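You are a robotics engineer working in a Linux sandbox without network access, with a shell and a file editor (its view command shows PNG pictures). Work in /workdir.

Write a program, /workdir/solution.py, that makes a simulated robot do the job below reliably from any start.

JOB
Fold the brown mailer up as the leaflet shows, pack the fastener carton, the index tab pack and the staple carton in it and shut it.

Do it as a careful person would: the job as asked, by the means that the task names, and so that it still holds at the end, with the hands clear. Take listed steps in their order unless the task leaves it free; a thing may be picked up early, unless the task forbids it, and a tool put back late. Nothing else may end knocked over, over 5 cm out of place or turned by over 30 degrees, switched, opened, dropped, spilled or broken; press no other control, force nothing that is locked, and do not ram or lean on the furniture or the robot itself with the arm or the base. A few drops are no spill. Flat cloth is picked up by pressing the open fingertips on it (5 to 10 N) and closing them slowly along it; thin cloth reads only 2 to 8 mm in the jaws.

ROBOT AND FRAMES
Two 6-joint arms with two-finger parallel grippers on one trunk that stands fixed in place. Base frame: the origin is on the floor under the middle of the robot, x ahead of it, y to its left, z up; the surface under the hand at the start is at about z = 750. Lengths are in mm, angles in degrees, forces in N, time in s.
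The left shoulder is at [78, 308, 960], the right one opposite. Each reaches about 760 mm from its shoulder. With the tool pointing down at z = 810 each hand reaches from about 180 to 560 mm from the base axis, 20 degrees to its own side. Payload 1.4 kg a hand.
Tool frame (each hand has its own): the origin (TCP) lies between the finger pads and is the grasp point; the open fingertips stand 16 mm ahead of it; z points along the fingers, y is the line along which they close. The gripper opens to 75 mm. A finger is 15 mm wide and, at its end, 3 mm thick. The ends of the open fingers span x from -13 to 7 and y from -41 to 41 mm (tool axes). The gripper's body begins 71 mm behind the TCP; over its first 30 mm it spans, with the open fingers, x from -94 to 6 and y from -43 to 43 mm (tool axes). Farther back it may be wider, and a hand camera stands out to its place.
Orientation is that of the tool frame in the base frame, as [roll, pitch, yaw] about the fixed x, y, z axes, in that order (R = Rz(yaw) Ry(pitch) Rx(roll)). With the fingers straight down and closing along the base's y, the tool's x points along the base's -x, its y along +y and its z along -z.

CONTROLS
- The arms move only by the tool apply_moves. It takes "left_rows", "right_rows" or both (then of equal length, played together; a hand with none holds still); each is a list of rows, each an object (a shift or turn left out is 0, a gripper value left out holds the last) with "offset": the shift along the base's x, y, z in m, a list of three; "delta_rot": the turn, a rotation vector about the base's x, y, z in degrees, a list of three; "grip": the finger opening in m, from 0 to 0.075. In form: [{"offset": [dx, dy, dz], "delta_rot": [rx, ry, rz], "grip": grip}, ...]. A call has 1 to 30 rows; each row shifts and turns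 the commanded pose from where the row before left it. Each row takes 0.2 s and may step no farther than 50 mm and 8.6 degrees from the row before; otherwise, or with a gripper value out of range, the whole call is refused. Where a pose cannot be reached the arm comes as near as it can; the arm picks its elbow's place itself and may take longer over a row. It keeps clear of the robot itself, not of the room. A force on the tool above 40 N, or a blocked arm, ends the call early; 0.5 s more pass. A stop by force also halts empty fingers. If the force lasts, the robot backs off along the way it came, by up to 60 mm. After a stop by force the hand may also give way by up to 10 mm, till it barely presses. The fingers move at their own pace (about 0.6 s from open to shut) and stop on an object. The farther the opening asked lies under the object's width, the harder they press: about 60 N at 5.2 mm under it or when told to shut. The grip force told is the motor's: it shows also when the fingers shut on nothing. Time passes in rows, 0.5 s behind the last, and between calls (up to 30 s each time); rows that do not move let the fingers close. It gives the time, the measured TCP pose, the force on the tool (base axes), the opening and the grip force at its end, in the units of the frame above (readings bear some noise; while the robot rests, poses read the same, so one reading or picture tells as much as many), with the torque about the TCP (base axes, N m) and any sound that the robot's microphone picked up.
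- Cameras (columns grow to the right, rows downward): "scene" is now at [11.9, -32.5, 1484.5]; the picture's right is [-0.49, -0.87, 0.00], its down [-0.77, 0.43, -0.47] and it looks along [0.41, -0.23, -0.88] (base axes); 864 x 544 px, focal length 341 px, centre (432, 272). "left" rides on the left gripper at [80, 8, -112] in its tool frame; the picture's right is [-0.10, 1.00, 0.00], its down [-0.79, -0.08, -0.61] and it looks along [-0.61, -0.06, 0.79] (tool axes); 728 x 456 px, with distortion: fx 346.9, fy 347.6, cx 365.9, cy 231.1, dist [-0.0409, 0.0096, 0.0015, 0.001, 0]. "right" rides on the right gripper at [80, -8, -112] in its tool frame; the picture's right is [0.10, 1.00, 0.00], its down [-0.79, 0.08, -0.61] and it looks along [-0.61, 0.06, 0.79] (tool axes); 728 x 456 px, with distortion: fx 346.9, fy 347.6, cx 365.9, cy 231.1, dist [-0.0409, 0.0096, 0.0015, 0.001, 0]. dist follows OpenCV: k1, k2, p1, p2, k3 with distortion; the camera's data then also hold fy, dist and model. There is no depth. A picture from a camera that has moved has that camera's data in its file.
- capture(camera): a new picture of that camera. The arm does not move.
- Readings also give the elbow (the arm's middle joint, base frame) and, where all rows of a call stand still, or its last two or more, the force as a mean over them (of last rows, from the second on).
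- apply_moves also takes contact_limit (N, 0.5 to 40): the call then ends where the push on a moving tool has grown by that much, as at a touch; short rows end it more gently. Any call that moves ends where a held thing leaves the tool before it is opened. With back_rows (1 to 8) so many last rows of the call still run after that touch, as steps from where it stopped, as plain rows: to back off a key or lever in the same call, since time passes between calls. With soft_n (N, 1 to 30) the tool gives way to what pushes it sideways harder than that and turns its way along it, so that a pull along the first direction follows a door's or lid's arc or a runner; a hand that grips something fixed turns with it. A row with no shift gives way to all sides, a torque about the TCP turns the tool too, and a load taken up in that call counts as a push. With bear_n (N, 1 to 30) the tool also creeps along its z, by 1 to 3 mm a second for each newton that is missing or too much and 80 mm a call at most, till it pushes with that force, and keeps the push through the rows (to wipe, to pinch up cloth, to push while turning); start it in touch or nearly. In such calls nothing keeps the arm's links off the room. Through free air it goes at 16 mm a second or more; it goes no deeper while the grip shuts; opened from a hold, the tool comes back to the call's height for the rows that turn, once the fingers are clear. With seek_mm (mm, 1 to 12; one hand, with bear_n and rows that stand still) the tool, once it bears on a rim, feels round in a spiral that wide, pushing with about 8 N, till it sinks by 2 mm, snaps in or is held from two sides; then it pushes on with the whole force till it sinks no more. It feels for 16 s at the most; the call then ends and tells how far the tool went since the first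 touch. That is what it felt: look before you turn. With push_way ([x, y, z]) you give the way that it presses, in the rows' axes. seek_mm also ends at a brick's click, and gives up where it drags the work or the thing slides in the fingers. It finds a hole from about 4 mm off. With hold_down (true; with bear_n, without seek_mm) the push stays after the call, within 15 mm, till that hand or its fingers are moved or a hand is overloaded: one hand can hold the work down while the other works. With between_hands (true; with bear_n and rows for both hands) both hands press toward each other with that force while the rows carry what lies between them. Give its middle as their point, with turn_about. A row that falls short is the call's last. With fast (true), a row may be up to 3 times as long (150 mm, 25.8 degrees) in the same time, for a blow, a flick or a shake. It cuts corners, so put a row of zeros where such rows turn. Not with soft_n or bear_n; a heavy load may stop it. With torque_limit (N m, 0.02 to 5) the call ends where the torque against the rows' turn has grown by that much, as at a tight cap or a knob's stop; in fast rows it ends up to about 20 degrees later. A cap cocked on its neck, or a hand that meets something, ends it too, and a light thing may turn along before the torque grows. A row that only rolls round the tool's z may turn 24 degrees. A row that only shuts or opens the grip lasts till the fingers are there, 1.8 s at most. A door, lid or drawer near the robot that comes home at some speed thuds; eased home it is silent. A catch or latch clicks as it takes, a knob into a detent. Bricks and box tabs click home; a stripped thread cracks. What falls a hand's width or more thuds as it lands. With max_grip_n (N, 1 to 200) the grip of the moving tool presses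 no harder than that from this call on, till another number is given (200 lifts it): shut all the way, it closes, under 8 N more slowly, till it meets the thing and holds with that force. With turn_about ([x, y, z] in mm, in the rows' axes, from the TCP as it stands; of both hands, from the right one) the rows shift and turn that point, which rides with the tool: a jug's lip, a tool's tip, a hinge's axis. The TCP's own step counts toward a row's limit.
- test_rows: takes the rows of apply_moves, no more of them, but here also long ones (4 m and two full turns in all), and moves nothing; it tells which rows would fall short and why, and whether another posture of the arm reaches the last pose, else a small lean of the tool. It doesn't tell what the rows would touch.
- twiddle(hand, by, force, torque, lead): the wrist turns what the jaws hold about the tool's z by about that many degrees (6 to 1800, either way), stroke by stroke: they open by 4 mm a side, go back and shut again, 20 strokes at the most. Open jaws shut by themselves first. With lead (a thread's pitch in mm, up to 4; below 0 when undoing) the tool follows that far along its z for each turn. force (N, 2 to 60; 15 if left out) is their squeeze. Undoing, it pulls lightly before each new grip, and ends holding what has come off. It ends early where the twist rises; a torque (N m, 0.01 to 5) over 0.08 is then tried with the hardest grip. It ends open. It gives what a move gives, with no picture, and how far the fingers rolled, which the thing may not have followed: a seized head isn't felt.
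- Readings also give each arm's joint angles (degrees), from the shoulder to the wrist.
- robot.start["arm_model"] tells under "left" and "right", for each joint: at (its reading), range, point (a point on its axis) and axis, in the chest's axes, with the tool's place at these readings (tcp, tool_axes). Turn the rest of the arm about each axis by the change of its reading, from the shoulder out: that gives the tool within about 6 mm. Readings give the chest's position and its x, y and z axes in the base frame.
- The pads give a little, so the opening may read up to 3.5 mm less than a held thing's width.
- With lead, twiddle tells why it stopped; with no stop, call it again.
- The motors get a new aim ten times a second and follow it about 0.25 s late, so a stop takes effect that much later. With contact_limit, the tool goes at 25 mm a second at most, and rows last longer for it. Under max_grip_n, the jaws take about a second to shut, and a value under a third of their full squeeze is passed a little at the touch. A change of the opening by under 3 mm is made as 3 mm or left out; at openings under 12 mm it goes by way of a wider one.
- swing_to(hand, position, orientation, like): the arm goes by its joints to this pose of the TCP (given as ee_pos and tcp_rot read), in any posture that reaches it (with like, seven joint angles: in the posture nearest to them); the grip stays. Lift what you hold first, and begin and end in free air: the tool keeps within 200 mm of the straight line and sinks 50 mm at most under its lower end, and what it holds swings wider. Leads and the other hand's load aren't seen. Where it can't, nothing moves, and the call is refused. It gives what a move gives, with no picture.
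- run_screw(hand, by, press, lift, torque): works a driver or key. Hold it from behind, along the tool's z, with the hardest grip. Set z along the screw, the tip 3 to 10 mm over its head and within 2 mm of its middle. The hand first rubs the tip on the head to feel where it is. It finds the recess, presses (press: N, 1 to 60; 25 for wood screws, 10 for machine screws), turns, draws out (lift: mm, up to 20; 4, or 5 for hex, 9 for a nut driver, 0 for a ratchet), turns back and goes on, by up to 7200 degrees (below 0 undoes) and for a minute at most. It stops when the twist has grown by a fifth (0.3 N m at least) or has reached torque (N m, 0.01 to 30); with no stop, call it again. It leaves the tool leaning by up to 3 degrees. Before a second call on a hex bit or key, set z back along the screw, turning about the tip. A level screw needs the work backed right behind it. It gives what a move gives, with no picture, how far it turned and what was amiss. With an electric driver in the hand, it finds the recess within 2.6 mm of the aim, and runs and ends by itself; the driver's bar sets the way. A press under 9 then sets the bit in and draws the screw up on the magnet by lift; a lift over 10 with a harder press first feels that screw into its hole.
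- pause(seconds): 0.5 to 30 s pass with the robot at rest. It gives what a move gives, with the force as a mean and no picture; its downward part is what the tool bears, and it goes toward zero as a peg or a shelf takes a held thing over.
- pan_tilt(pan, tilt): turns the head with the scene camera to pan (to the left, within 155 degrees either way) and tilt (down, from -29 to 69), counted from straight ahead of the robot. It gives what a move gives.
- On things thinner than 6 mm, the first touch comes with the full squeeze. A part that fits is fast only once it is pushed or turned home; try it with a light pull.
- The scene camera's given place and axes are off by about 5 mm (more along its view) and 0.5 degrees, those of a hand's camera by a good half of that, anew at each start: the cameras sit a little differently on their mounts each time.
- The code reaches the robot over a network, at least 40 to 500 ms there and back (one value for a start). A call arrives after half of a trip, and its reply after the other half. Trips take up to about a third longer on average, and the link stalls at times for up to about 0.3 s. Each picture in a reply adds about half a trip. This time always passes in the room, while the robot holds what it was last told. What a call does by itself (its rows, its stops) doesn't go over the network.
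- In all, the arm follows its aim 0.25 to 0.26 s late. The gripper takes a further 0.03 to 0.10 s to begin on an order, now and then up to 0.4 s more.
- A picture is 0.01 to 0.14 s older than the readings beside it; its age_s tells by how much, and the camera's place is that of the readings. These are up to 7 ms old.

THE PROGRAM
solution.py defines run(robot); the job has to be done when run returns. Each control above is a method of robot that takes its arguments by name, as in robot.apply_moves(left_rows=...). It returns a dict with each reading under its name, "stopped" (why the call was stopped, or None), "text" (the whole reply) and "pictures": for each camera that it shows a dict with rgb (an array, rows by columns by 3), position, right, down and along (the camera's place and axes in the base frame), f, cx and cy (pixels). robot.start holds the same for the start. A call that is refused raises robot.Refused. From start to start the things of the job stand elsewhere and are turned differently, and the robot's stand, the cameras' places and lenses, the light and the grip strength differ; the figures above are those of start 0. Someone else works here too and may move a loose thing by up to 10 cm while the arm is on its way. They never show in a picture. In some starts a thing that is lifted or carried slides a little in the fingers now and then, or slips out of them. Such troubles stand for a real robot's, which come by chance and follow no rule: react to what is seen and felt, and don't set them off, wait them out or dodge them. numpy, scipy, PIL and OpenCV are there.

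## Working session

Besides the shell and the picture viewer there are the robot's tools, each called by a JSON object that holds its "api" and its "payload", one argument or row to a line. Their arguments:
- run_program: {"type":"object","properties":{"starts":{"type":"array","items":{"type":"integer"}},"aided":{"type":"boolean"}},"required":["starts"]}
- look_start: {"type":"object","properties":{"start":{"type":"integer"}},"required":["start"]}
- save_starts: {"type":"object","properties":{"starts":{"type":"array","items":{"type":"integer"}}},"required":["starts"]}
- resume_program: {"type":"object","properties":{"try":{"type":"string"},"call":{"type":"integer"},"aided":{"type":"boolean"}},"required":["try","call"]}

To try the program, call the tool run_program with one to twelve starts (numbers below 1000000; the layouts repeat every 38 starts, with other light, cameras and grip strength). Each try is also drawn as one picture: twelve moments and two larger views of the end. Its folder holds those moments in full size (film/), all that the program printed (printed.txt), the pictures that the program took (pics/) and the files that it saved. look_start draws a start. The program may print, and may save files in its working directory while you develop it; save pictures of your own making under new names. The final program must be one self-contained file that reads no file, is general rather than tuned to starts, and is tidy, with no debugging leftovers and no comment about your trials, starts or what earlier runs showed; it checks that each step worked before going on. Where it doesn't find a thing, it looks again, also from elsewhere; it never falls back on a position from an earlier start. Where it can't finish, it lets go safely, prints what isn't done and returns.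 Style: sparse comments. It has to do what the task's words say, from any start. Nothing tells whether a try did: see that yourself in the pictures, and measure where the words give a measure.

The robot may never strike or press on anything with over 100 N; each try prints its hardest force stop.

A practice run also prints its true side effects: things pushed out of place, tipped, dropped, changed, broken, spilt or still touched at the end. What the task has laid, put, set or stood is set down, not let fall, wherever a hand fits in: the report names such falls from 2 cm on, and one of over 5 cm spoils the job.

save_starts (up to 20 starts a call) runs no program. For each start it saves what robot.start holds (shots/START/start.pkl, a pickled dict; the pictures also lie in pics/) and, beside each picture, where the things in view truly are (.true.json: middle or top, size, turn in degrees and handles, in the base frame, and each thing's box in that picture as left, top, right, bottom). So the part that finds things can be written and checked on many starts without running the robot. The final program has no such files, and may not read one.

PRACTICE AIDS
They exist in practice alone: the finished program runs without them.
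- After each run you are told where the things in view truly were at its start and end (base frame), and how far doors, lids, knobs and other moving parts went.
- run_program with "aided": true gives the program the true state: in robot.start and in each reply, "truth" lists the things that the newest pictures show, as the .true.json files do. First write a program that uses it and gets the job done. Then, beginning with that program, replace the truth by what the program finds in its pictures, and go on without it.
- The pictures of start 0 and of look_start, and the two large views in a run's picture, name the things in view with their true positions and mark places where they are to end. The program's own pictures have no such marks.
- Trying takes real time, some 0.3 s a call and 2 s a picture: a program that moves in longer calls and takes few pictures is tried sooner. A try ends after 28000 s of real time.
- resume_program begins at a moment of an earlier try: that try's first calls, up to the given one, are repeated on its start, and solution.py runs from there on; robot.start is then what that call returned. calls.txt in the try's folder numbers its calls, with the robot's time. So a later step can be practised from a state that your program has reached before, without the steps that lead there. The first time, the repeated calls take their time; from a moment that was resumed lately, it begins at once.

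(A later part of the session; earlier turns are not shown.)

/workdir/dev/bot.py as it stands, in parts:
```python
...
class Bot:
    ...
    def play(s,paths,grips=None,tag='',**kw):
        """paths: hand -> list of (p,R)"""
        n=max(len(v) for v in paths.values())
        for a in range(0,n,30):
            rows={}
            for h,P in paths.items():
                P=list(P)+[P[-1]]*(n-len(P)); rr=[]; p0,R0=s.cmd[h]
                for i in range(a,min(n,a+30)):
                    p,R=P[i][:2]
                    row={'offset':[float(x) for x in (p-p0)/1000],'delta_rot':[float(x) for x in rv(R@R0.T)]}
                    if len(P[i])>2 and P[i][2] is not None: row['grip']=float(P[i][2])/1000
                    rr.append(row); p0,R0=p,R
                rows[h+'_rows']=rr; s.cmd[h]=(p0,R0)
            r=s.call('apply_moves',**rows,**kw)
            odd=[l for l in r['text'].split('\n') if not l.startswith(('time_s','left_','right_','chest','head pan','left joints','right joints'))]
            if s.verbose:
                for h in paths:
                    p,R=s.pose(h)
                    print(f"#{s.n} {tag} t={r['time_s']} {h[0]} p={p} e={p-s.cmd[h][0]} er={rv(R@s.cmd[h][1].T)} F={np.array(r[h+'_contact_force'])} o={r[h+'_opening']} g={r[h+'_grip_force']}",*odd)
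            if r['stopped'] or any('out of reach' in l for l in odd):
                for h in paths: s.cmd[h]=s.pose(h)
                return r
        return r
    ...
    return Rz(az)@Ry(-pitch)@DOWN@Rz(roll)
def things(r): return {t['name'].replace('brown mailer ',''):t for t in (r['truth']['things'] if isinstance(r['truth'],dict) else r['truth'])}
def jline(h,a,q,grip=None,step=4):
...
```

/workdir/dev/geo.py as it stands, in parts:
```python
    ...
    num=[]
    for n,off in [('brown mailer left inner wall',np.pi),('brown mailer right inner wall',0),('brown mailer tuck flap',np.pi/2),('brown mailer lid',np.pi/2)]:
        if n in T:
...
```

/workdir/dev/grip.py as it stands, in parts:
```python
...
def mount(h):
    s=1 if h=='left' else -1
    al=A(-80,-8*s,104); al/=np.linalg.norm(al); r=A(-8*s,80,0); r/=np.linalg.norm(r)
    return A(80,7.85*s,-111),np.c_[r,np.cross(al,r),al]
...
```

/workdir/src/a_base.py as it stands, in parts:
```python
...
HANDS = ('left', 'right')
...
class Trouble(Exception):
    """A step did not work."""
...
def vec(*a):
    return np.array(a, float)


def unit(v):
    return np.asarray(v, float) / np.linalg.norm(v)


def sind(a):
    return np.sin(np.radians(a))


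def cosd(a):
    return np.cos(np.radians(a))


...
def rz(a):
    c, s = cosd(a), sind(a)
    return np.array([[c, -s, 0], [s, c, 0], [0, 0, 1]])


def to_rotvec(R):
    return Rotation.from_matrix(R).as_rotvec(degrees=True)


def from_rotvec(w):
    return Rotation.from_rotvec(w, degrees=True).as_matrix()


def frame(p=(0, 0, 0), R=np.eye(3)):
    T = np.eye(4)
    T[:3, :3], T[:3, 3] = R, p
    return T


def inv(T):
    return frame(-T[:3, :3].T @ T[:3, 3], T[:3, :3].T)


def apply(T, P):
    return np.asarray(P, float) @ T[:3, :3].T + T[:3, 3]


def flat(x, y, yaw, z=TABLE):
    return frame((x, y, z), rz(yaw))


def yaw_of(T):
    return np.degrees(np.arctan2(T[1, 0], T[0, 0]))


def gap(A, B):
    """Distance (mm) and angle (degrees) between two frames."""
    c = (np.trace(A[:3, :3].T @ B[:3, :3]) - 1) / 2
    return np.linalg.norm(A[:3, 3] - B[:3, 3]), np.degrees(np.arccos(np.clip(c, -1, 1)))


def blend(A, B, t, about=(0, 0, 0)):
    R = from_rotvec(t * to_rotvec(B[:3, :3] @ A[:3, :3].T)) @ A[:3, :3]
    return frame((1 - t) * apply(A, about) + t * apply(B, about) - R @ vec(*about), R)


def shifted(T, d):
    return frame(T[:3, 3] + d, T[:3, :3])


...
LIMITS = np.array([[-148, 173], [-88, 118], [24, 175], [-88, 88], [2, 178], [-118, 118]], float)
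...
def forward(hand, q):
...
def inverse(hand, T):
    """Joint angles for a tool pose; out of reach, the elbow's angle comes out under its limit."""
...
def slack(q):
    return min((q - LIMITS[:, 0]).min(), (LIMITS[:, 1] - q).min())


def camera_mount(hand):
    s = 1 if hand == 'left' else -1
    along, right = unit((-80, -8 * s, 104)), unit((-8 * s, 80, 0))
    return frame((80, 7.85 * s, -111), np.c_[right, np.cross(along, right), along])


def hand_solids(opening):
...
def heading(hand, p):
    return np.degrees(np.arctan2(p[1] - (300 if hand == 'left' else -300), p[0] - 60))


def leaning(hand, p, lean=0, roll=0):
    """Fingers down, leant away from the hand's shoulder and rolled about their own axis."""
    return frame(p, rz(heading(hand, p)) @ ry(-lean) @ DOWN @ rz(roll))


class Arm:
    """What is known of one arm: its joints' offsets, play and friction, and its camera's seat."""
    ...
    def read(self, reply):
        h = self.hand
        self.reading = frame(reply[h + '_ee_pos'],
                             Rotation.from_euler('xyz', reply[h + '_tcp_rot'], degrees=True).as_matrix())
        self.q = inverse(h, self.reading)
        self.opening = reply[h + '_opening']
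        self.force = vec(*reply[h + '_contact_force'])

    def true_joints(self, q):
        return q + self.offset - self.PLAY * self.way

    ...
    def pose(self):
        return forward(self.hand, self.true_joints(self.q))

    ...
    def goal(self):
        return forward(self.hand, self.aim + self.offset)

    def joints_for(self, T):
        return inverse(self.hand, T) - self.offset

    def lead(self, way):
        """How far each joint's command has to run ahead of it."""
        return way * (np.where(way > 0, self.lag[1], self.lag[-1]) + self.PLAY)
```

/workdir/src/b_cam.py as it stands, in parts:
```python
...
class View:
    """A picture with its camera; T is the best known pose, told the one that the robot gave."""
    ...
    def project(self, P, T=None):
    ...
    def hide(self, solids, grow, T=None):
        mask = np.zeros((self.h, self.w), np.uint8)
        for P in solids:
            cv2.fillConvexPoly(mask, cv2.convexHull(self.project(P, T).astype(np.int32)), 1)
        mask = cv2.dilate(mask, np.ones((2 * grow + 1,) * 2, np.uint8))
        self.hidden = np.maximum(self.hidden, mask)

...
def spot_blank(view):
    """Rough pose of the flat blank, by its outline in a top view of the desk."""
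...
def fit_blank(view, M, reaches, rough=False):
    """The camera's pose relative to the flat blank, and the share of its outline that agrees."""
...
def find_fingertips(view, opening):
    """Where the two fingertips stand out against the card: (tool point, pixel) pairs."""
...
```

```bash
cd /workdir; cat > src/c_rig.py <<'E'
from b_cam import *


# ---------------------------------------------------------------- moving the arms

def route(start, stops, speed=150, about=(0, 0, 0)):
    """Rows from a (pose, grip) through stops (pose, grip[, speed]); speeds in mm a second."""
    rows = []
    A, grip = start[:2]
    for stop in stops:
        B, to = stop[0], grip if stop[1] is None else stop[1]
        pace = (stop[2] if len(stop) > 2 else speed) / 5
        far = np.linalg.norm(apply(B, about) - apply(A, about))
        n = int(np.ceil(max(1, far / pace, gap(A, B)[1] / min(7, pace / 1.5), abs(to - grip) / max(pace, 12))))
        rows += [(blend(A, B, k / n, about), grip + (to - grip) * k / n) for k in range(1, n + 1)]
        A, grip = B, to
    return rows


class Rig:
    def __init__(self, robot):
        self.robot = robot
        self.arms = {h: Arm(h, robot.start) for h in HANDS}
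        self.heard = []
        self.sightings = []
        self.tips = []
        self.scene_error = np.eye(4)

    def call(self, name, **args):
        return getattr(self.robot, name)(**args)

    def here(self, hand):
        return self.arms[hand].goal, self.arms[hand].grip

    def play(self, paths, free=False, **how):
        """Plays rows of (true pose, grip) with each joint led by its friction."""
        n = max(map(len, paths.values()))
        plans = {}
        for h, path in paths.items():
            arm = self.arms[h]
            aim, way, plan = arm.aim, arm.way, []
            for T, grip in path + path[-1:] * (n - len(path)):
                q = arm.joints_for(T)
                if slack(q) < -1:
                    raise Trouble(f'the {h} arm cannot reach {T[:3, 3].round()} {q.round()}')
                way = np.clip(way + (q - aim) / .12, -1, 1)
                aim = q
                plan.append((aim, way, grip))
            plans[h] = plan
        self.send(plans, **how)
        if free:
            for h in paths:
                arm = self.arms[h]
                for way in (1, -1):
                    short = np.clip((arm.aim + arm.PLAY * way - arm.q) * way, -.6, .6)
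                    arm.lag[way] += .3 * short * (arm.way == way)

    def send(self, plans, **how):
        rows = {h: [] for h in plans}
        for step in zip(*plans.values()):
            targets = {}
            for h, (aim, way, _) in zip(plans, step):
                q = np.clip(aim + self.arms[h].lead(way), LIMITS[:, 0] + (1, 1, -4, .5, .5, .5), LIMITS[:, 1] - .5)
                targets[h] = forward(h, q)
            parts = int(max(np.ceil(max(np.divide(gap(self.arms[h].command, T), (49, 8.4)))) for h, T in targets.items()))
            parts = max(parts, 1)
            for h, (aim, way, grip) in zip(plans, step):
                arm = self.arms[h]
                row = {'offset': ((targets[h][:3, 3] - arm.command[:3, 3]) / parts / 1000).tolist(),
                       'delta_rot': (to_rotvec(targets[h][:3, :3] @ arm.command[:3, :3].T) / parts).tolist(),
                       'grip': float(np.clip(grip, 0, 75)) / 1000}
                rows[h] += [row] * parts
                arm.command, arm.aim, arm.way, arm.grip = targets[h], aim, way, grip
        total = len(rows[h])
        for a in range(0, total, 30):
            reply = self.call('apply_moves', **{h + '_rows': r[a:a + 30] for h, r in rows.items()}, **how)
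            self.take(reply)
            if reply['stopped'] or 'out of reach' in reply['text']:
                raise Trouble('stopped: ' + reply['text'])

    def take(self, reply):
        for arm in self.arms.values():
            arm.read(reply)

    def move(self, hand, *stops, speed=150, free=False, about=(0, 0, 0), **how):
        self.play({hand: route(self.here(hand), stops, speed, about)}, free, **how)

    def swing(self, goals):
        """Takes hands through free air by their joints; goals holds a (pose, grip) for each."""
        paths = {}
        for h, (T, grip) in goals.items():
            arm = self.arms[h]
            q = arm.joints_for(T)
            n = int(np.ceil(max(np.abs(q - arm.aim).max() / 5, gap(arm.goal, T)[0] / 32, 1))) + 2
            ease = np.linspace(0, 1, n + 1)[1:]
            ease = .5 * ease + .25 * (1 - np.cos(np.pi * ease))
            paths[h] = [(forward(h, arm.aim + (q - arm.aim) * t + arm.offset), arm.grip if grip is None else grip)
                        for t in ease]
            paths[h].append(paths[h][-1])
        self.play(paths, free=True)

    def settle(self, *hands, within=1.2, tries=3):
        """Nudges joints that have stuck short of their aim or slid past it."""
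        for _ in range(tries):
            plans = {}
            for h in hands:
                arm = self.arms[h]
                if gap(arm.pose, arm.goal)[0] < within:
                    continue
                miss = arm.aim + arm.offset - arm.true_joints(arm.q)
                way = np.where(np.abs(miss) > .12, np.sign(miss), arm.way)
                for s in (1, -1):
                    arm.lag[s] += (arm.way == s) * np.where(way == s, .8, .4) * np.clip(miss * s, -.6, .6)
                plans[h] = [(arm.aim, way, arm.grip)] * 2
            if not plans:
                return
            self.send(plans)

    def look(self, name):
        view = View(name, self.call('capture', camera=name)['pictures'][name])
        if name == 'scene':
            view.T = view.told @ self.scene_error
            return view
        arm = self.arms[name]
        view.q = inverse(name, view.told @ inv(camera_mount(name))) - arm.PLAY * arm.way
        view.T = forward(name, view.q + arm.offset) @ arm.mount
        view.hide(hand_solids(arm.opening), 12, arm.mount)
        return view

    def calibrate(self, M):
        """Fits the joints' offsets, the cameras' seats and the blank's pose to all sightings."""
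        def unpack(x):
            arms = {h: (x[k:k + 6], frame(x[k + 6:k + 9], from_rotvec(x[k + 9:k + 12])))
                    for h, k in zip(HANDS, (3, 15))}
            seats = {h: frame(camera_mount(h)[:3, 3] + E[:3, 3], E[:3, :3] @ camera_mount(h)[:3, :3])
                     for h, (_, E) in arms.items()}
            return flat(M[0, 3] + x[0], M[1, 3] + x[1], yaw_of(M) + x[2]), {h: a[0] for h, a in arms.items()}, seats

        def residuals(x):
            blank, offsets, seats = unpack(x)
            r = [x / np.r_[7, 7, .6, np.tile([1.2, 1, 1, 3, 2.5, 2.5, 3, 3, 3, .4, .4, .4], 2)]]
            for view, T in self.sightings:
                h = view.name
                E = inv(forward(h, view.q + offsets[h])) @ blank @ T @ inv(seats[h])
                r += [E[:3, 3] / .8, to_rotvec(E[:3, :3]) / .25]
            for view, tip, uv in self.tips:
                r.append((view.project(tip, seats[view.name]) - uv) / .7)
            return np.concatenate(r)

        fit = least_squares(residuals, np.zeros(27), loss='soft_l1', max_nfev=25)
        blank, offsets, seats = unpack(fit.x)
        for h, arm in self.arms.items():
            arm.offset, arm.mount = offsets[h], seats[h]
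        self.misfit = fit.fun[27:]
        return blank
E
cat > src/dbg.py <<'E'
import sys,pickle,os,time
from c_rig import *
from PIL import Image
np.set_printoptions(precision=1,suppress=True,linewidth=200)
SHORT={'front wall':'F','back wall':'B','left front ear':'lfe','right front ear':'rfe','left back ear':'lbe','right back ear':'rbe','left outer wall':'lo','right outer wall':'ro','left wall top':'lt','right wall top':'rt','left inner wall':'li','right inner wall':'ri','lid':'L','left lid wing':'lw','right lid wing':'rw','tuck flap':'T'}
class DRig(Rig):
    n=0; now=0; truth={}; quiet=False
    def call(self,name,**args):
        r=super().call(name,**args); self.n+=1; self.now=r.get('time_s',self.now)
        if name=='capture':
            self.truth={t['name'].replace('brown mailer ',''):t for t in r.get('truth',[])}
        else:
            odd=[l for l in r['text'].split('\n') if not l.startswith(('time_s','left_','right_','chest','head pan','left joints','right joints'))]
            if odd: print('   !!',self.n,*odd)
        return r
    def state(self):
        t=self.truth; m=t.get('brown mailer')
        s=' '.join(f"{v}={t[k]['now']:.0f}" for k,v in SHORT.items() if k in t)
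        return (f"M={m['centre'][0]:.0f},{m['centre'][1]:.0f},{m['centre'][2]:.0f} {m['yaw']:.0f} t{m['tilt']} " if m else '')+s
    def tell(self,tag,M=np.eye(4),hands=HANDS,cams=('scene',)):
        tr={}
        for c in cams:
            v=self.look(c); tr.update(self.truth); Image.fromarray(v.rgb).save(f'v_{self.n:03d}_{tag.replace(" ","_")}_{c}.jpg',quality=90)
        self.truth=tr
        s=''
        for h in hands:
            a=self.arms[h]; s+=f" {h[0]}: p={apply(inv(M),a.pose[:3,3])} e={M[:3,:3].T@(a.pose[:3,3]-a.goal[:3,3])} o={a.opening:.0f}"
        print(f'#{self.n} {self.now:.0f}s {tag}:',self.state() if cams else '',s)
    def save(self,name,**extra):
        d={k:v for k,v in self.__dict__.items() if k!='robot'}
        pickle.dump((d,extra),open(f'ck_{name}.pkl','wb')); print(f'== checkpoint {name} at call {self.n}')
    def load(self,run,name):
        d,extra=pickle.load(open(f'/workdir/runs/{run}/ck_{name}.pkl','rb')); self.__dict__.update(d); return extra
def begin():
    sys.stdout=open('out.txt','w',buffering=1)
PARK={'left':leaning('left',(230,470,960)),'right':leaning('right',(230,-470,960))}
def calib(rig):
    rig.swing({h:(PARK[h],75) for h in HANDS})
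    sv=rig.look('scene'); M=spot_blank(sv); S,q=fit_blank(sv,M,(8,5,3,2))
    X=sv.T@inv(S); M=flat(X[0,3],X[1,3],yaw_of(X)); M0=M; print('scene',M[:3,3],yaw_of(M),q)
    for h in HANDS:
        for k,(d,lean,roll) in enumerate([((-40,0,130),10,0),((-10,0,70),25,55),((-10,0,70),10,-55),((-30,0,60),35,0)]):
            p=M[:3,3]+rz(heading(h,M[:3,3]))@vec(*d)
            while slack(inverse(h,leaning(h,p,lean,roll)))<6:
                lean+=2; p=p-rz(heading(h,p))@vec(5,0,0)
            rig.swing({h:(leaning(h,p,lean,roll),75)})
            v=rig.look(h); T,q=fit_blank(v,M,(24,20,16,12,8,5,3,3),rough=True)
            print(h,k,round(q,2),np.array(gap(M@T,v.T)))
            if q>.6:
                rig.sightings.append((v,T)); rig.tips+=[(v,t,uv) for t,uv in find_fingertips(v,rig.arms[h].opening)]
                M=rig.calibrate(M0)
        rig.swing({h:(PARK[h],75)})
    rig.scene_error=inv(sv.told)@M@S
    print('M',M[:3,3],yaw_of(M),'misfit',np.sqrt((rig.misfit**2).mean()),len(rig.tips))
    for h,a in rig.arms.items(): print(a.offset,a.mount[:3,3]-camera_mount(h)[:3,3],a.lag)
    for v,_ in rig.sightings: v.rgb=v.soft=v.hidden=None
    return M
E
cat > solution.py <<'E'
import sys; sys.path.insert(0,'/workdir/src')
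from dbg import *
def run(robot):
    begin(); rig=DRig(robot)
    M=calib(rig); rig.save('cal',M=M)
    for h,uv,lean in (('left',(-40,0),20),('right',(40,0),10),('right',(260,0),10)):
        p=apply(M,(*uv,50)); T=leaning(h,p,lean)
        rig.swing({h:(T,0)}); rig.tell('swing',M,[h],()); rig.settle(h); rig.tell('settle',M,[h],())
        rig.move(h,(shifted(T,(0,0,-25)),0),speed=40); rig.tell('down',M,[h],())
        for z in (-30,-34,-38,-42,-46):
            rig.move(h,(shifted(T,(0,0,z)),0),speed=20)
            print(z,'tip',apply(inv(M)@rig.arms[h].pose,[(5,0,16),(-3,0,16)]).ravel(),rig.arms[h].force)
        rig.move(h,(shifted(T,(0,0,50)),0),speed=100)
        if h=='left': rig.swing({h:(PARK[h],75)})
E
```

```text
(no output)
```

{"api": "run_program", "payload": {
  "starts": [13],
  "aided": true
}}

```text
start 13: the program ran to its end; ended at 95 s after 49 calls; force stops 0; side effects: none; picture: runs/008_start13/film.png
truly, at the start (base frame, mm): brown mailer middle [356.0, -57.0, 751.0], turned -102.0 degrees; fastener carton middle [348.0, 295.0, 766.0], turned -94.0 degrees; brown mailer inside top [360.0, -58.0, 753.0], turned -102.0 degrees; index tab pack middle [433.0, 294.0, 766.0], turned -90.0 degrees; staple carton middle [518.0, 294.0, 766.0], turned -87.0 degrees; brown mailer front wall middle [266.0, -38.0, 751.0], turned to 0.0 degrees (shut 90.0, open 0.0); goods board middle [433.0, 294.0, 754.0], turned -90.0 degrees; brown mailer right front ear middle [244.0, -152.0, 751.0], turned to -0.0 degrees (shut 90.0, open 0.0); brown mailer left front ear middle [291.0, 75.0, 751.0], turned to -0.0 degrees (shut 90.0, open 0.0); brown mailer right outer wall middle [330.0, -182.0, 751.0], turned to -0.0 degrees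 (shut 90.0, open 0.0); brown mailer left outer wall middle [382.0, 68.0, 751.0], turned to -0.0 degrees (shut 90.0, open 0.0); brown mailer back wall middle [446.0, -76.0, 751.0], turned to -0.0 degrees (shut 90.0, open 0.0); brown mailer right wall top middle [323.0, -219.0, 751.0], turned to 0.0 degrees (shut 90.0, open 0.0); brown mailer left wall top middle [389.0, 106.0, 751.0], turned to 0.0 degrees (shut 90.0, open 0.0); brown mailer left inner wall middle [397.0, 142.0, 751.0], turned to 0.0 degrees (shut 90.0, open 0.0); brown mailer right back ear middle [421.0, -188.0, 751.0], turned to 0.0 degrees (shut 90.0, open 0.0)
truly, at the end (base frame, mm): brown mailer middle [356.0, -57.0, 752.0], turned -102.0 degrees; fastener carton middle [348.0, 295.0, 766.0], turned -94.0 degrees; brown mailer inside top [360.0, -58.0, 753.0], turned -102.0 degrees; index tab pack middle [433.0, 294.0, 766.0], turned -90.0 degrees; staple carton middle [518.0, 294.0, 766.0], turned -87.0 degrees; brown mailer right inner wall middle [315.0, -256.0, 752.0], turned to -0.0 degrees (shut 90.0, open 0.0); brown mailer right wall top middle [323.0, -219.0, 752.0], turned to -0.0 degrees (shut 90.0, open 0.0); brown mailer right outer wall middle [330.0, -182.0, 752.0], turned to 0.0 degrees (shut 90.0, open 0.0); brown mailer right back ear middle [422.0, -189.0, 752.0], turned to 0.0 degrees (shut 90.0, open 0.0); brown mailer right front ear middle [244.0, -152.0, 752.0], turned to 0.0 degrees (shut 90.0, open 0.0); brown mailer right lid wing middle [513.0, -199.0, 752.0], turned to 0.0 degrees (shut 90.0, open 0.0); brown mailer back wall middle [446.0, -76.0, 751.0], turned to -0.0 degrees (shut 90.0, open 0.0); brown mailer front wall middle [266.0, -39.0, 752.0], turned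 to 0.0 degrees (shut 90.0, open 0.0); cleaning drawer middle [363.0, -500.0, 637.0], slid to 0.0 (shut 0.0, open 270.0); brown mailer lid middle [535.0, -94.0, 752.0], turned to 0.0 degrees (shut 90.0, open 0.0); goods board middle [433.0, 294.0, 754.0], turned -90.0 degrees
truly, parts that move: brown mailer front wall turns from 90 (shut) to 0 (open) degrees: 0 at the start, 0 to 0 on the way, 0 at the end; brown mailer right front ear turns from 90 (shut) to 0 (open) degrees: -0 at the start, -0 to -0 on the way, 0 at the end; brown mailer left front ear turns from 90 (shut) to 0 (open) degrees: -0 at the start, -0 to -0 on the way, 0 at the end; brown mailer right outer wall turns from 90 (shut) to 0 (open) degrees: -0 at the start, -0 to -0 on the way, 0 at the end; brown mailer left outer wall turns from 90 (shut) to 0 (open) degrees: -0 at the start, -0 to -0 on the way, 0 at the end; brown mailer back wall turns from 90 (shut) to 0 (open) degrees: -0 at the start, -0 to -0 on the way, -0 at the end; brown mailer right wall top turns from 90 (shut) to 0 (open) degrees: 0 at the start, 0 to 0 on the way, -0 at the end; brown mailer left wall top turns from 90 (shut) to 0 (open) degrees: 0 at the start, 0 to 0 on the way, -0 at the end
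```

```bash
cd /workdir; cat $(ls -d runs/* | tail -1)/out.txt
```

```text
scene [342.9 -46.2 750. ] -101.44573225614853 0.9851063829787234
left 0 0.9 [15.8  3.1]
left 1 0.92 [3.8 0.9]
left 2 0.98 [2.1 0.5]
left 3 0.88 [0.8 0.3]
right 0 0.86 [17.3  5.5]
right 1 0.91 [3.3 0.4]
right 2 0.91 [2.6 0.4]
right 3 0.89 [2.2 0.2]
M [344.4 -62.5 750. ] -104.1647965668319 misfit 0.7175151594787192 15
[ 2.3  0.   0.3 -0.5  1.5 -3.3] [1.9 0.5 3.7] {1: array([0.5, 1.2, 1.1, 1.1, 0.8, 0.7]), -1: array([0.5, 1.8, 1. , 1.5, 0.8, 0.9])}
[-2.   0.9 -0.3  4.9 -0.5  0.7] [-1.2 -0.6  3.2] {1: array([0.5, 1.1, 1.1, 1.4, 0.9, 1.1]), -1: array([0.4, 1.6, 1.3, 1.5, 0.8, 1. ])}
== checkpoint cal at call 20
#21 57s swing:   l: p=[-40.3   0.5  51.7] e=[-0.3  0.5  1.7] o=0
#22 58s settle:   l: p=[-39.6   0.5  50.4] e=[0.4 0.5 0.4] o=0
#23 59s down:   l: p=[-41.3  -3.1  23.8] e=[-1.3 -3.1 -1.2] o=0
-30 tip [-40.2  -1.4   2.9 -36.    4.8   5.7] [0.9 1.3 3.7]
-34 tip [-40.1  -1.5   2.6 -35.9   4.8   5.4] [0.6 1.3 5.2]
-38 tip [-39.9  -1.6   2.2 -35.7   4.7   5. ] [-0.4  2.3  7.5]
-42 tip [-39.9  -1.7   1.9 -35.7   4.6   4.7] [-1.5  1.2  9.4]
-46 tip [-40.   -1.4   1.6 -35.8   4.9   4.4] [-1.3  3.6 11.3]
#31 75s swing:   r: p=[36.2 -5.1 50.3] e=[-3.8 -5.1  0.3] o=0
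#32 76s settle:   r: p=[39.2  0.6 50.2] e=[-0.8  0.6  0.2] o=0
#33 77s down:   r: p=[41.1  0.1 24.6] e=[ 1.1  0.1 -0.4] o=0
-30 tip [41.3  0.1  3.7 35.3  5.1  5.2] [-0.3 -0.1  1.2]
-34 tip [41.1  0.2  2.4 35.1  5.3  3.8] [-0.3  0.4  4.2]
-38 tip [41.2  0.1  2.  35.1  5.2  3.4] [-1.5  0.6  6.8]
-42 tip [41.1  0.2  1.2 35.   5.3  2.6] [-2.2  0.1  9.9]
-46 tip [41.1  0.2  0.8 35.   5.3  2.2] [-2.9 -0.9 13. ]
#40 86s swing:   r: p=[261.    0.6  50.9] e=[1.  0.6 0.9] o=0
#42 88s settle:   r: p=[260.5   0.6  50.6] e=[0.5 0.6 0.6] o=0
#43 89s down:   r: p=[260.2  -2.5  24. ] e=[ 0.2 -2.5 -1. ] o=0
-30 tip [260.2  -3.6   2.8 258.7   4.1   4.2] [ 0.  -0.4  2.3]
-34 tip [260.1  -2.8   1.2 258.7   4.9   2.5] [ 0.2 -1.   8.7]
-38 tip [260.2  -2.9   0.7 258.7   4.8   2. ] [-1.9  0.1 14.2]
-42 tip [260.5  -3.1  -0.1 259.    4.7   1.3] [-2.9 -0.7 19.9]
-46 tip [260.3  -3.3  -0.6 258.8   4.5   0.7] [-3.2 -0.4 26.5]
```

```bash
cd /workdir; cat >> src/dbg.py <<'E'
def tool(p,z,y,at=(0,0,0)):
    z=unit(z); y=unit(np.array(y,float)-z*(z@np.array(y,float))); R=np.c_[np.cross(y,z),y,z]
    return frame(np.array(p,float)-R@vec(*at),R)
E
cat > dev/show.py <<'E'
import sys,glob,os
from PIL import Image,ImageDraw
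run=sys.argv[1] if len(sys.argv)>1 and sys.argv[1]!='-' else sorted(glob.glob('/workdir/runs/*'))[-1]
pat=sys.argv[2] if len(sys.argv)>2 else '*'
cols=int(sys.argv[3]) if len(sys.argv)>3 else 4
box=eval(sys.argv[4]) if len(sys.argv)>4 else (300,120,660,400)
fs=sorted(set(f for p in pat.split(',') for f in glob.glob(f'{run}/v_{p}*.jpg')))
w=1400//cols; h=w*7//9
W=Image.new('RGB',(w*cols,h*((len(fs)+cols-1)//cols)))
for i,f in enumerate(fs):
    im=Image.open(f)
    if 'scene' in f: im=im.crop(box).resize((w,h),Image.LANCZOS)
    else: im=im.rotate(180).crop((70,0,656,456)).resize((w,h),Image.LANCZOS)
    ImageDraw.Draw(im).text((3,3),os.path.basename(f)[2:-4],fill=(0,255,255))
    W.paste(im,((i%cols)*w,(i//cols)*h))
W.save('/workdir/dev/v.png')
E
cat > solution.py <<'E'
import sys; sys.path.insert(0,'/workdir/src')
from dbg import *
def run(robot):
    begin(); rig=DRig(robot); M=rig.load('008_start13','cal')['M']
    T=leaning('left',apply(M,(-40,0,50)),20)
    rig.swing({'left':(T,30)}); rig.move('left',(shifted(T,(0,0,-25)),30,60),(shifted(T,(0,0,-40)),30,20))
    o=50
    def P(u,z,tilt): return M@tool((u,0,z),(-sind(tilt),0,-cosd(tilt)),(-cosd(tilt),0,sind(tilt)),(2,-o/2,16))
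    print(inverse('right',P(245,20,30)))
    rig.swing({'right':(P(245,60,30),o)}); rig.move('right',(P(245,10,30),o,60),(P(245,0,30),o,15)); rig.tell('down',M,cams=('right',))
    rig.move('right',(P(230.5,0,30),o,15)); rig.tell('edge',M,cams=('right',))
    rig.save('edge',M=M)
    for a0,a1 in ((0,10),(10,25),(25,45),(45,70),(70,90)):
        rig.move('right',*[(P(165+65.5*cosd(a),65.5*sind(a),30),o,20) for a in np.linspace(a0,a1,5)[1:]]); rig.tell(f'a{a1}',M,['right'],cams=('right','scene'))
    rig.move('right',(P(200,70,30),o,40),(P(260,100,30),o,100)); rig.tell('free',M,['right'])
    rig.call('pause',seconds=10); rig.tell('later',M,['right'])
E
```

```text
(no output)
```

{"api": "resume_program", "payload": {
  "try": "008_start13",
  "call": 20,
  "aided": true
}}

```text
start 13: the program ran to its end; ended at 90 s after 26 calls; force stops 0; side effects: mailer is still touched; picture: runs/009_start13/film.png
truly, at the start (base frame, mm): brown mailer middle [356.0, -57.0, 751.0], turned -102.0 degrees; fastener carton middle [348.0, 295.0, 766.0], turned -94.0 degrees; brown mailer inside top [360.0, -58.0, 753.0], turned -102.0 degrees; index tab pack middle [433.0, 294.0, 766.0], turned -90.0 degrees; staple carton middle [518.0, 294.0, 766.0], turned -87.0 degrees; brown mailer front wall middle [266.0, -38.0, 751.0], turned to 0.0 degrees (shut 90.0, open 0.0); goods board middle [433.0, 294.0, 754.0], turned -90.0 degrees; brown mailer right front ear middle [244.0, -152.0, 751.0], turned to -0.0 degrees (shut 90.0, open 0.0); brown mailer left front ear middle [291.0, 75.0, 751.0], turned to -0.0 degrees (shut 90.0, open 0.0); brown mailer right outer wall middle [330.0, -182.0, 751.0], turned to -0.0 degrees (shut 90.0, open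 0.0); brown mailer left outer wall middle [382.0, 68.0, 751.0], turned to -0.0 degrees (shut 90.0, open 0.0); brown mailer back wall middle [446.0, -76.0, 751.0], turned to -0.0 degrees (shut 90.0, open 0.0); brown mailer right wall top middle [323.0, -219.0, 751.0], turned to 0.0 degrees (shut 90.0, open 0.0); brown mailer left wall top middle [389.0, 106.0, 751.0], turned to 0.0 degrees (shut 90.0, open 0.0); brown mailer left inner wall middle [397.0, 142.0, 751.0], turned to 0.0 degrees (shut 90.0, open 0.0); brown mailer right back ear middle [421.0, -188.0, 751.0], turned to 0.0 degrees (shut 90.0, open 0.0)
truly, at the end (base frame, mm): brown mailer middle [356.0, -57.0, 751.0], turned -102.0 degrees; fastener carton middle [348.0, 295.0, 766.0], turned -94.0 degrees; brown mailer inside top [360.0, -58.0, 753.0], turned -102.0 degrees; index tab pack middle [433.0, 294.0, 766.0], turned -90.0 degrees; staple carton middle [518.0, 294.0, 766.0], turned -87.0 degrees; brown mailer left outer wall middle [382.0, 68.0, 751.0], turned to 0.0 degrees (shut 90.0, open 0.0); brown mailer front wall middle [266.0, -39.0, 751.0], turned to 0.0 degrees (shut 90.0, open 0.0); brown mailer back wall middle [446.0, -76.0, 751.0], turned to -0.0 degrees (shut 90.0, open 0.0); brown mailer left front ear middle [291.0, 74.0, 751.0], turned to 0.0 degrees (shut 90.0, open 0.0); brown mailer left back ear middle [468.0, 38.0, 751.0], turned to 0.0 degrees (shut 90.0, open 0.0); brown mailer left wall top middle [390.0, 105.0, 751.0], turned to -0.0 degrees (shut 90.0, open 0.0); brown mailer right inner wall middle [315.0, -256.0, 752.0], turned to 0.3 degrees (shut 90.0, open 0.0); brown mailer right wall top middle [323.0, -219.0, 752.0], turned to 0.1 degrees (shut 90.0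, open 0.0); brown mailer left inner wall middle [397.0, 142.0, 751.0], turned to -0.0 degrees (shut 90.0, open 0.0); brown mailer right outer wall middle [330.0, -182.0, 751.0], turned to -0.0 degrees (shut 90.0, open 0.0); brown mailer right front ear middle [244.0, -152.0, 752.0], turned to 0.0 degrees (shut 90.0, open 0.0)
truly, parts that move: brown mailer front wall turns from 90 (shut) to 0 (open) degrees: 0 at the start, 0 to 0 on the way, 0 at the end; brown mailer right front ear turns from 90 (shut) to 0 (open) degrees: -0 at the start, -0 to -0 on the way, 0 at the end; brown mailer left front ear turns from 90 (shut) to 0 (open) degrees: -0 at the start, -0 to -0 on the way, 0 at the end; brown mailer right outer wall turns from 90 (shut) to 0 (open) degrees: -0 at the start, -0.1 to 1.6 on the way, -0 at the end; brown mailer left outer wall turns from 90 (shut) to 0 (open) degrees: -0 at the start, -0 to -0 on the way, 0 at the end; brown mailer back wall turns from 90 (shut) to 0 (open) degrees: -0 at the start, -0 to -0 on the way, -0 at the end; brown mailer right wall top turns from 90 (shut) to 0 (open) degrees: 0 at the start, 0 to 0.9 on the way, 0.1 at the end; brown mailer left wall top turns from 90 (shut) to 0 (open) degrees: 0 at the start, 0 to 0 on the way, -0 at the end
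```

```bash
cd /workdir; cat $(ls -d runs/* | tail -1)/out.txt; python3 dev/show.py
```

```text
[-17.3  19.1 135.3  27.4  60.1  -3.7]
#25 64s down: M=356,-57,751 -102 t0 F=0 B=-0 lfe=0 rfe=0 lbe=0 rbe=-0 lo=0 ro=-0 lt=-0 rt=-0 ri=0  l: p=[-40.5  -2.6  18.8] e=[-0.5 -2.6  8.8] o=30 r: p=[231.1   0.8  27.7] e=[-0.3 -1.2  1.4] o=50
#27 66s edge: M=356,-57,751 -102 t0 F=0 B=-0 lfe=0 rfe=0 lbe=0 rbe=-0 lo=0 ro=-0 lt=-0 rt=-0 ri=-0  l: p=[-40.5  -2.6  18.7] e=[-0.5 -2.6  8.7] o=30 r: p=[224.    2.5  28.4] e=[7.1 0.5 2. ] o=50
== checkpoint edge at call 27
#30 67s a10: M=356,-57,751 -102 t0 F=0 B=-0 lfe=0 rfe=0 lbe=0 rbe=-0 lo=0 ro=2 lt=-0 rt=1 ri=1  r: p=[223.8   2.7  35.2] e=[ 7.9  0.7 -2.5] o=50
#33 70s a25: M=356,-57,751 -102 t0 F=0 B=-0 lfe=0 rfe=0 lbe=0 rbe=-0 lo=0 ro=-0 lt=-0 rt=0 ri=0  r: p=[219.    3.1  51.9] e=[ 8.3  1.1 -2.2] o=50
#36 72s a45: M=356,-57,751 -102 t0 F=0 B=-0 lfe=0 rfe=0 lbe=0 rbe=-0 lo=0 ro=-0 lt=-0 rt=0 ri=0  r: p=[197.7   3.5  73.1] e=[0.  1.5 0.5] o=50
#39 74s a70: M=356,-57,751 -102 t0 F=0 B=0 lfe=0 rfe=0 lbe=0 rbe=-0 lo=0 ro=-0 lt=-0 rt=0 ri=0  r: p=[173.3   3.7  87.9] e=[-0.5  1.7 -0. ] o=50
#42 77s a90: M=356,-57,751 -102 t0 F=0 B=-0 lfe=0 rfe=0 lbe=0 rbe=-0 lo=0 ro=-0 lt=-0 rt=0 ri=0  r: p=[151.4   4.4  91.6] e=[ 0.   2.4 -0.3] o=50
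#44 80s free: M=356,-57,751 -102 t0 F=0 B=0 lfe=0 rfe=0 lbe=0 lo=0 ro=-0 lt=-0 rt=0 li=-0 ri=0  r: p=[245.8   5.8 125.9] e=[-0.6  3.8 -0.5] o=50
#46 90s later: M=356,-57,751 -102 t0 F=0 B=-0 lfe=0 rfe=0 lbe=0 lo=0 ro=-0 lt=-0 rt=0 li=-0 ri=0  r: p=[245.8   5.8 125.9] e=[-0.6  3.8 -0.5] o=50
```

View /workdir/dev/v.png

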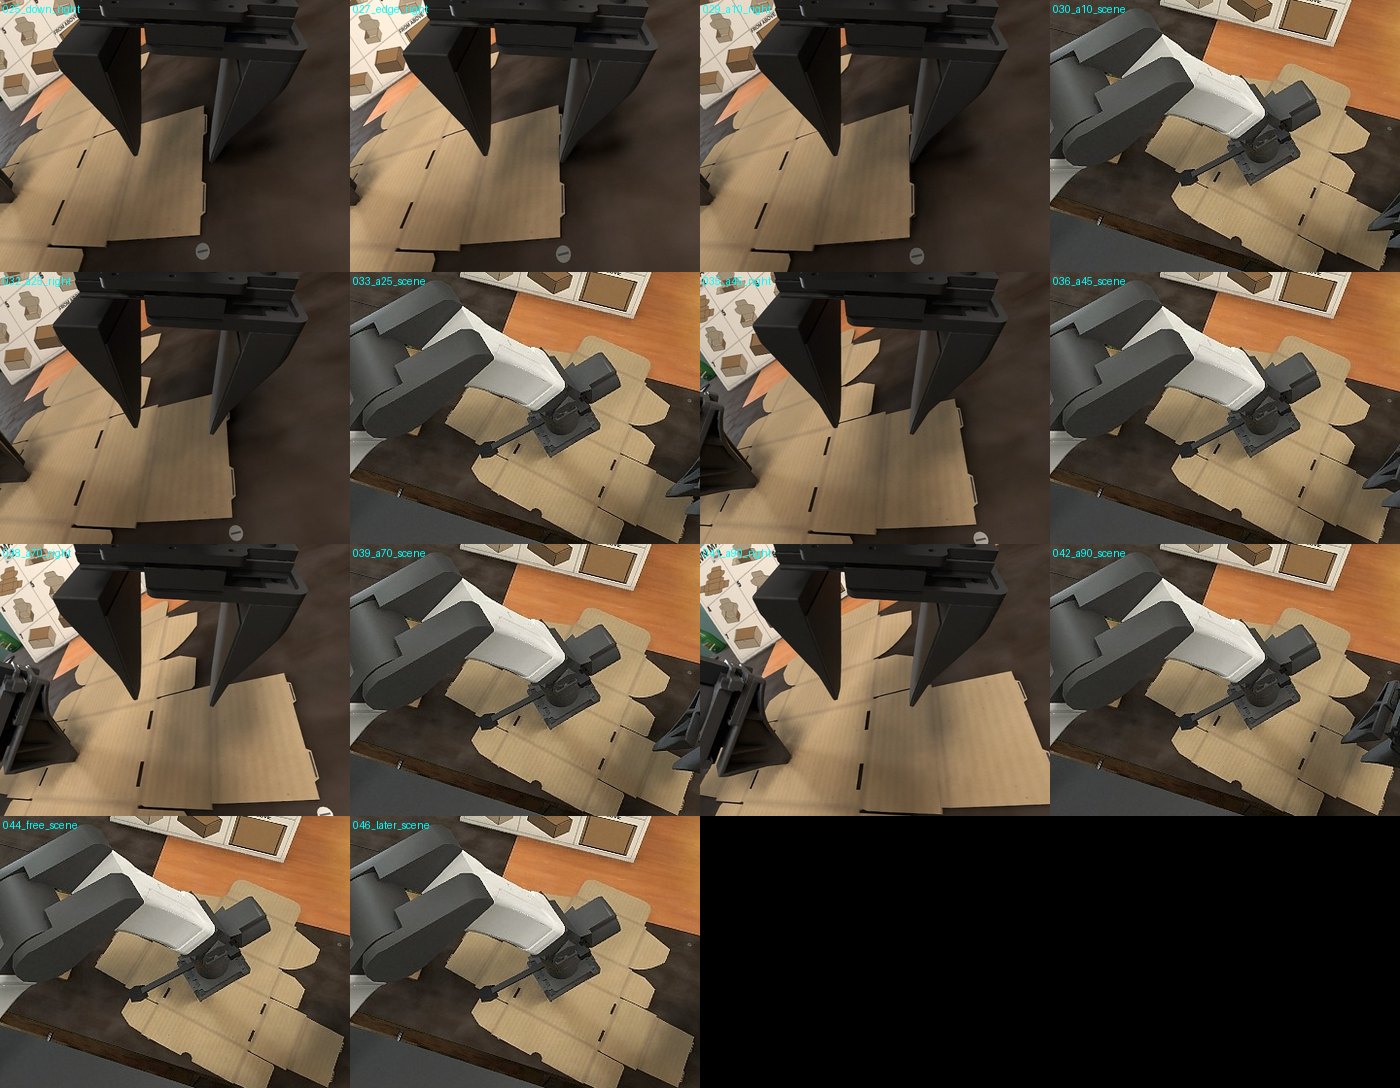

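```bash
cd /workdir; sed -i "s/{t\[k\]\['now'\]:.0f}\" for k,v in SHORT.items() if k in t)/{t[k]['now']:.0f}\" for k,v in SHORT.items() if k in t and (abs(t[k]['now'])>.5 or self.full))/; s/n=0; now=0;/n=0; now=0; full=False;/" src/dbg.py
cat > solution.py <<'E'
import sys; sys.path.insert(0,'/workdir/src')
from dbg import *
def run(robot):
    begin(); rig=DRig(robot); M=rig.load('008_start13','cal')['M']
    T=leaning('left',apply(M,(-40,0,50)),20)
    rig.swing({'left':(T,30)}); rig.move('left',(shifted(T,(0,0,-25)),30,60),(shifted(T,(0,0,-46)),30,20))
    o=75
    def P(u,z,tilt): return M@tool((u,0,z),(-sind(tilt),0,-cosd(tilt)),(-cosd(tilt),0,sind(tilt)),(2,-o/2,16))
    rig.swing({'right':(P(248,60,10),o)})
    for tilt,pre in ((30,14),(15,8),(6,8),(6,15)):
        rig.move('right',(P(248,15,tilt),o,60),(P(248,-3,tilt),o,15),(P(236-pre,-2,tilt),o,15))
        tip=lambda: apply(inv(M)@rig.arms['right'].pose,(2,-o/2,16))
        print('tilt',tilt,pre,tip(),M[:3,:3].T@rig.arms['right'].force)
        for a in (5,10,16,24,32):
            rig.move('right',(P(125+(111-pre)*cosd(a),(111-pre)*sind(a),tilt),o,25)); rig.tell(f'a{a}',M,[],cams=('right',)); print('      ',tip(),M[:3,:3].T@rig.arms['right'].force)
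            if a>5 and rig.truth['right outer wall']['now']<.3: break
        else:
            rig.save('up',M=M)
        rig.move('right',(P(260,60,tilt),o,60)); rig.tell('free',M,[],cams=('right',))
        if rig.truth['right outer wall']['now']>2: break
E
```

```text
(no output)
```

{"api": "resume_program", "payload": {
  "try": "008_start13",
  "call": 20,
  "aided": true
}}

```text
start 13: the program ran to its end; ended at 103 s after 43 calls; force stops 0; side effects: mailer is still touched; picture: runs/010_start13/film.png
truly, at the start (base frame, mm): brown mailer middle [356.0, -57.0, 751.0], turned -102.0 degrees; fastener carton middle [348.0, 295.0, 766.0], turned -94.0 degrees; brown mailer inside top [360.0, -58.0, 753.0], turned -102.0 degrees; index tab pack middle [433.0, 294.0, 766.0], turned -90.0 degrees; staple carton middle [518.0, 294.0, 766.0], turned -87.0 degrees; brown mailer front wall middle [266.0, -38.0, 751.0], turned to 0.0 degrees (shut 90.0, open 0.0); goods board middle [433.0, 294.0, 754.0], turned -90.0 degrees; brown mailer right front ear middle [244.0, -152.0, 751.0], turned to -0.0 degrees (shut 90.0, open 0.0); brown mailer left front ear middle [291.0, 75.0, 751.0], turned to -0.0 degrees (shut 90.0, open 0.0); brown mailer right outer wall middle [330.0, -182.0, 751.0], turned to -0.0 degrees (shut 90.0, open 0.0); brown mailer left outer wall middle [382.0, 68.0, 751.0], turned to -0.0 degrees (shut 90.0, open 0.0); brown mailer back wall middle [446.0, -76.0, 751.0], turned to -0.0 degrees (shut 90.0, open 0.0); brown mailer right wall top middle [323.0, -219.0, 751.0], turned to 0.0 degrees (shut 90.0, open 0.0); brown mailer left wall top middle [389.0, 106.0, 751.0], turned to 0.0 degrees (shut 90.0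, open 0.0); brown mailer left inner wall middle [397.0, 142.0, 751.0], turned to 0.0 degrees (shut 90.0, open 0.0); brown mailer right back ear middle [421.0, -188.0, 751.0], turned to 0.0 degrees (shut 90.0, open 0.0)
truly, at the end (base frame, mm): brown mailer middle [357.0, -57.0, 751.0], turned -102.0 degrees; fastener carton middle [348.0, 295.0, 766.0], turned -94.0 degrees; brown mailer inside top [361.0, -57.0, 753.0], turned -102.0 degrees; index tab pack middle [433.0, 294.0, 766.0], turned -90.0 degrees; staple carton middle [518.0, 294.0, 766.0], turned -87.0 degrees; brown mailer right inner wall middle [315.0, -256.0, 753.0], turned to 0.4 degrees (shut 90.0, open 0.0); brown mailer left outer wall middle [383.0, 69.0, 752.0], turned to 0.0 degrees (shut 90.0, open 0.0); brown mailer right wall top middle [323.0, -219.0, 752.0], turned to 0.2 degrees (shut 90.0, open 0.0); brown mailer front wall middle [267.0, -38.0, 752.0], turned to 0.0 degrees (shut 90.0, open 0.0); brown mailer back wall middle [447.0, -75.0, 752.0], turned to 0.0 degrees (shut 90.0, open 0.0); brown mailer left front ear middle [291.0, 75.0, 752.0], turned to 0.0 degrees (shut 90.0, open 0.0); brown mailer left back ear middle [469.0, 38.0, 752.0], turned to 0.0 degrees (shut 90.0, open 0.0); brown mailer right outer wall middle [331.0, -182.0, 752.0], turned to 0.7 degrees (shut 90.0, open 0.0); brown mailer left wall top middle [390.0, 106.0, 752.0], turned to -0.0 degrees (shut 90.0, open 0.0); brown mailer right front ear middle [244.0, -152.0, 752.0], turned to 0.0 degrees (shut 90.0, open 0.0); brown mailer right back ear middle [422.0, -188.0, 752.0], turned to 0.0 degrees (shut 90.0, open 0.0)
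truly, parts that move: brown mailer front wall turns from 90 (shut) to 0 (open) degrees: 0 at the start, 0 to 0 on the way, 0 at the end; brown mailer right front ear turns from 90 (shut) to 0 (open) degrees: -0 at the start, -0 to -0 on the way, 0 at the end; brown mailer left front ear turns from 90 (shut) to 0 (open) degrees: -0 at the start, -0 to -0 on the way, 0 at the end; brown mailer right outer wall turns from 90 (shut) to 0 (open) degrees: -0 at the start, -0 to 13.5 on the way, 0.7 at the end; brown mailer left outer wall turns from 90 (shut) to 0 (open) degrees: -0 at the start, -0 to -0 on the way, 0 at the end; brown mailer back wall turns from 90 (shut) to 0 (open) degrees: -0 at the start, -0 to -0 on the way, 0 at the end; brown mailer right wall top turns from 90 (shut) to 0 (open) degrees: 0 at the start, -0.6 to 12.2 on the way, 0.2 at the end; brown mailer left wall top turns from 90 (shut) to 0 (open) degrees: 0 at the start, 0 to 0 on the way, -0 at the end
```

```bash
cd /workdir; cat $(ls -d runs/* | tail -1)/out.txt
```

```text
tilt 30 14 [246.4  -0.4   1.9] [10.4  3.4  8.6]
#26 68s a5: M=356,-56,751 -102 t0  
       [237.    0.    5.3] [ 2.4  0.1 -3.2]
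#28 69s a10: M=356,-56,751 -102 t0  
       [222.6   2.5  16.7] [ 0.8 -0.1 -2.4]
#30 70s free: M=356,-56,751 -102 t0  
tilt 15 8 [246.6  -1.7   0.6] [ 6.2 -3.8  7.8]
#33 76s a5: M=356,-57,751 -102 t0 ro=2 
       [237.2  -2.1   8.5] [ 1.8 -0.4 -3. ]
#35 77s a10: M=356,-57,751 -102 t0 rt=1 ri=1 
       [232.5   3.3  18.9] [ 0.6 -0.9 -1.3]
#37 79s free: M=356,-57,751 -102 t0 rt=1 ri=1 
tilt 6 8 [237.   -1.9   0.5] [ 4.2 -1.8  2.1]
#40 84s a5: M=356,-57,751 -102 t0 ro=3 rt=1 ri=1 
       [236.8  -1.5   9.5] [ 1.  -0.6 -3.2]
#42 85s a10: M=356,-57,751 -102 t0 ro=5 rt=3 ri=2 
       [235.6  -1.2  18.5] [ 1.7 -0.7 -2.5]
#44 86s a16: M=356,-57,751 -102 t0 ro=8 rt=5 ri=4 
       [233.6  -1.   28.8] [ 1.3  0.2 -2.1]
#46 88s a24: M=356,-57,751 -102 t0 ro=11 rt=8 ri=7 
       [229.2  -0.8  42.9] [ 2.4 -0.  -2.6]
#48 89s a32: M=356,-57,751 -102 t0 ro=14 rt=10 ri=10 
       [223.7  -0.6  55.1] [ 3.2 -0.8 -2.2]
== checkpoint up at call 48
#50 90s free: M=357,-57,751 -102 t0 ro=1 rt=-1 ri=-1 
tilt 6 15 [236.5  -2.3   0.4] [ 5.1 -2.8  1.9]
#53 96s a5: M=357,-57,751 -102 t0 ro=2 rt=1 ri=1 
       [236.3  -1.9   9.6] [ 4.5 -0.1 -3.3]
#55 98s a10: M=357,-57,751 -102 t0 ro=4 rt=3 ri=2 
       [235.5  -1.8  18.1] [ 4.7  0.8 -2.8]
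#57 99s a16: M=357,-57,751 -102 t0 ro=5 rt=5 ri=5 
       [233.6  -1.4  27.3] [ 4.8  1.3 -2. ]
#59 100s a24: M=357,-57,751 -102 t0 ro=8 rt=9 ri=8 
       [229.5  -1.3  40.5] [ 4.3  1.1 -2.8]
#61 101s a32: M=357,-57,751 -102 t0 ro=10 rt=12 ri=12 
       [223.8  -0.9  53.1] [ 4.1 -0.1 -1. ]
== checkpoint up at call 61
#63 103s free: M=357,-57,751 -102 t0 ro=1 
```

```bash
cd /workdir; cat > solution.py <<'E'
import sys; sys.path.insert(0,'/workdir/src')
from dbg import *
def run(robot):
    begin(); rig=DRig(robot); M=rig.load('008_start13','cal')['M']
    T=leaning('left',apply(M,(-55,25,50)),15,-20)
    rig.swing({'left':(T,30)}); rig.move('left',(shifted(T,(0,0,-25)),30,60),(shifted(T,(0,0,-46)),30,20))
    o=40; U=55
    def P(r,a,tilt): return M@tool((U,-57.5-r*cosd(a),r*sind(a)),(0,sind(tilt),-cosd(tilt)),(0,cosd(tilt),sind(tilt)),(2,-o/2,16))
    tip=lambda: apply(inv(M)@rig.arms['right'].pose,(2,-o/2,16))
    def say(t): rig.tell(t,M,[],cams=('right',)); print('      ',tip(),M[:3,:3].T@rig.arms['right'].force)
    print([inverse('right',P(*x)) for x in [(75,0,5),(60,60,40),(50,130,40)]])
    rig.swing({'right':(P(95,35,5),o)}); rig.move('right',(P(74,8,5),o,60)); rig.settle('right')
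    rig.move('right',(P(73,-1,5),o,15),(P(60,-1,5),o,15)); say('edge')
    for a in (10,20,30,40):
        rig.move('right',(P(60,a,5+a*.4),o,25)); say(f'a{a}')
    rig.save('up',M=M)
    for a in (50,60,75,90):
        rig.move('right',(P(50,a,30),o,25)); say(f'a{a}')
    rig.move('right',*[(P(50,a,30),o,40) for a in (75,60,45,30,20)]); say('back')
    rig.call('pause',seconds=5); say('later')
    rig.save('back',M=M)
E
```

```text
(no output)
```

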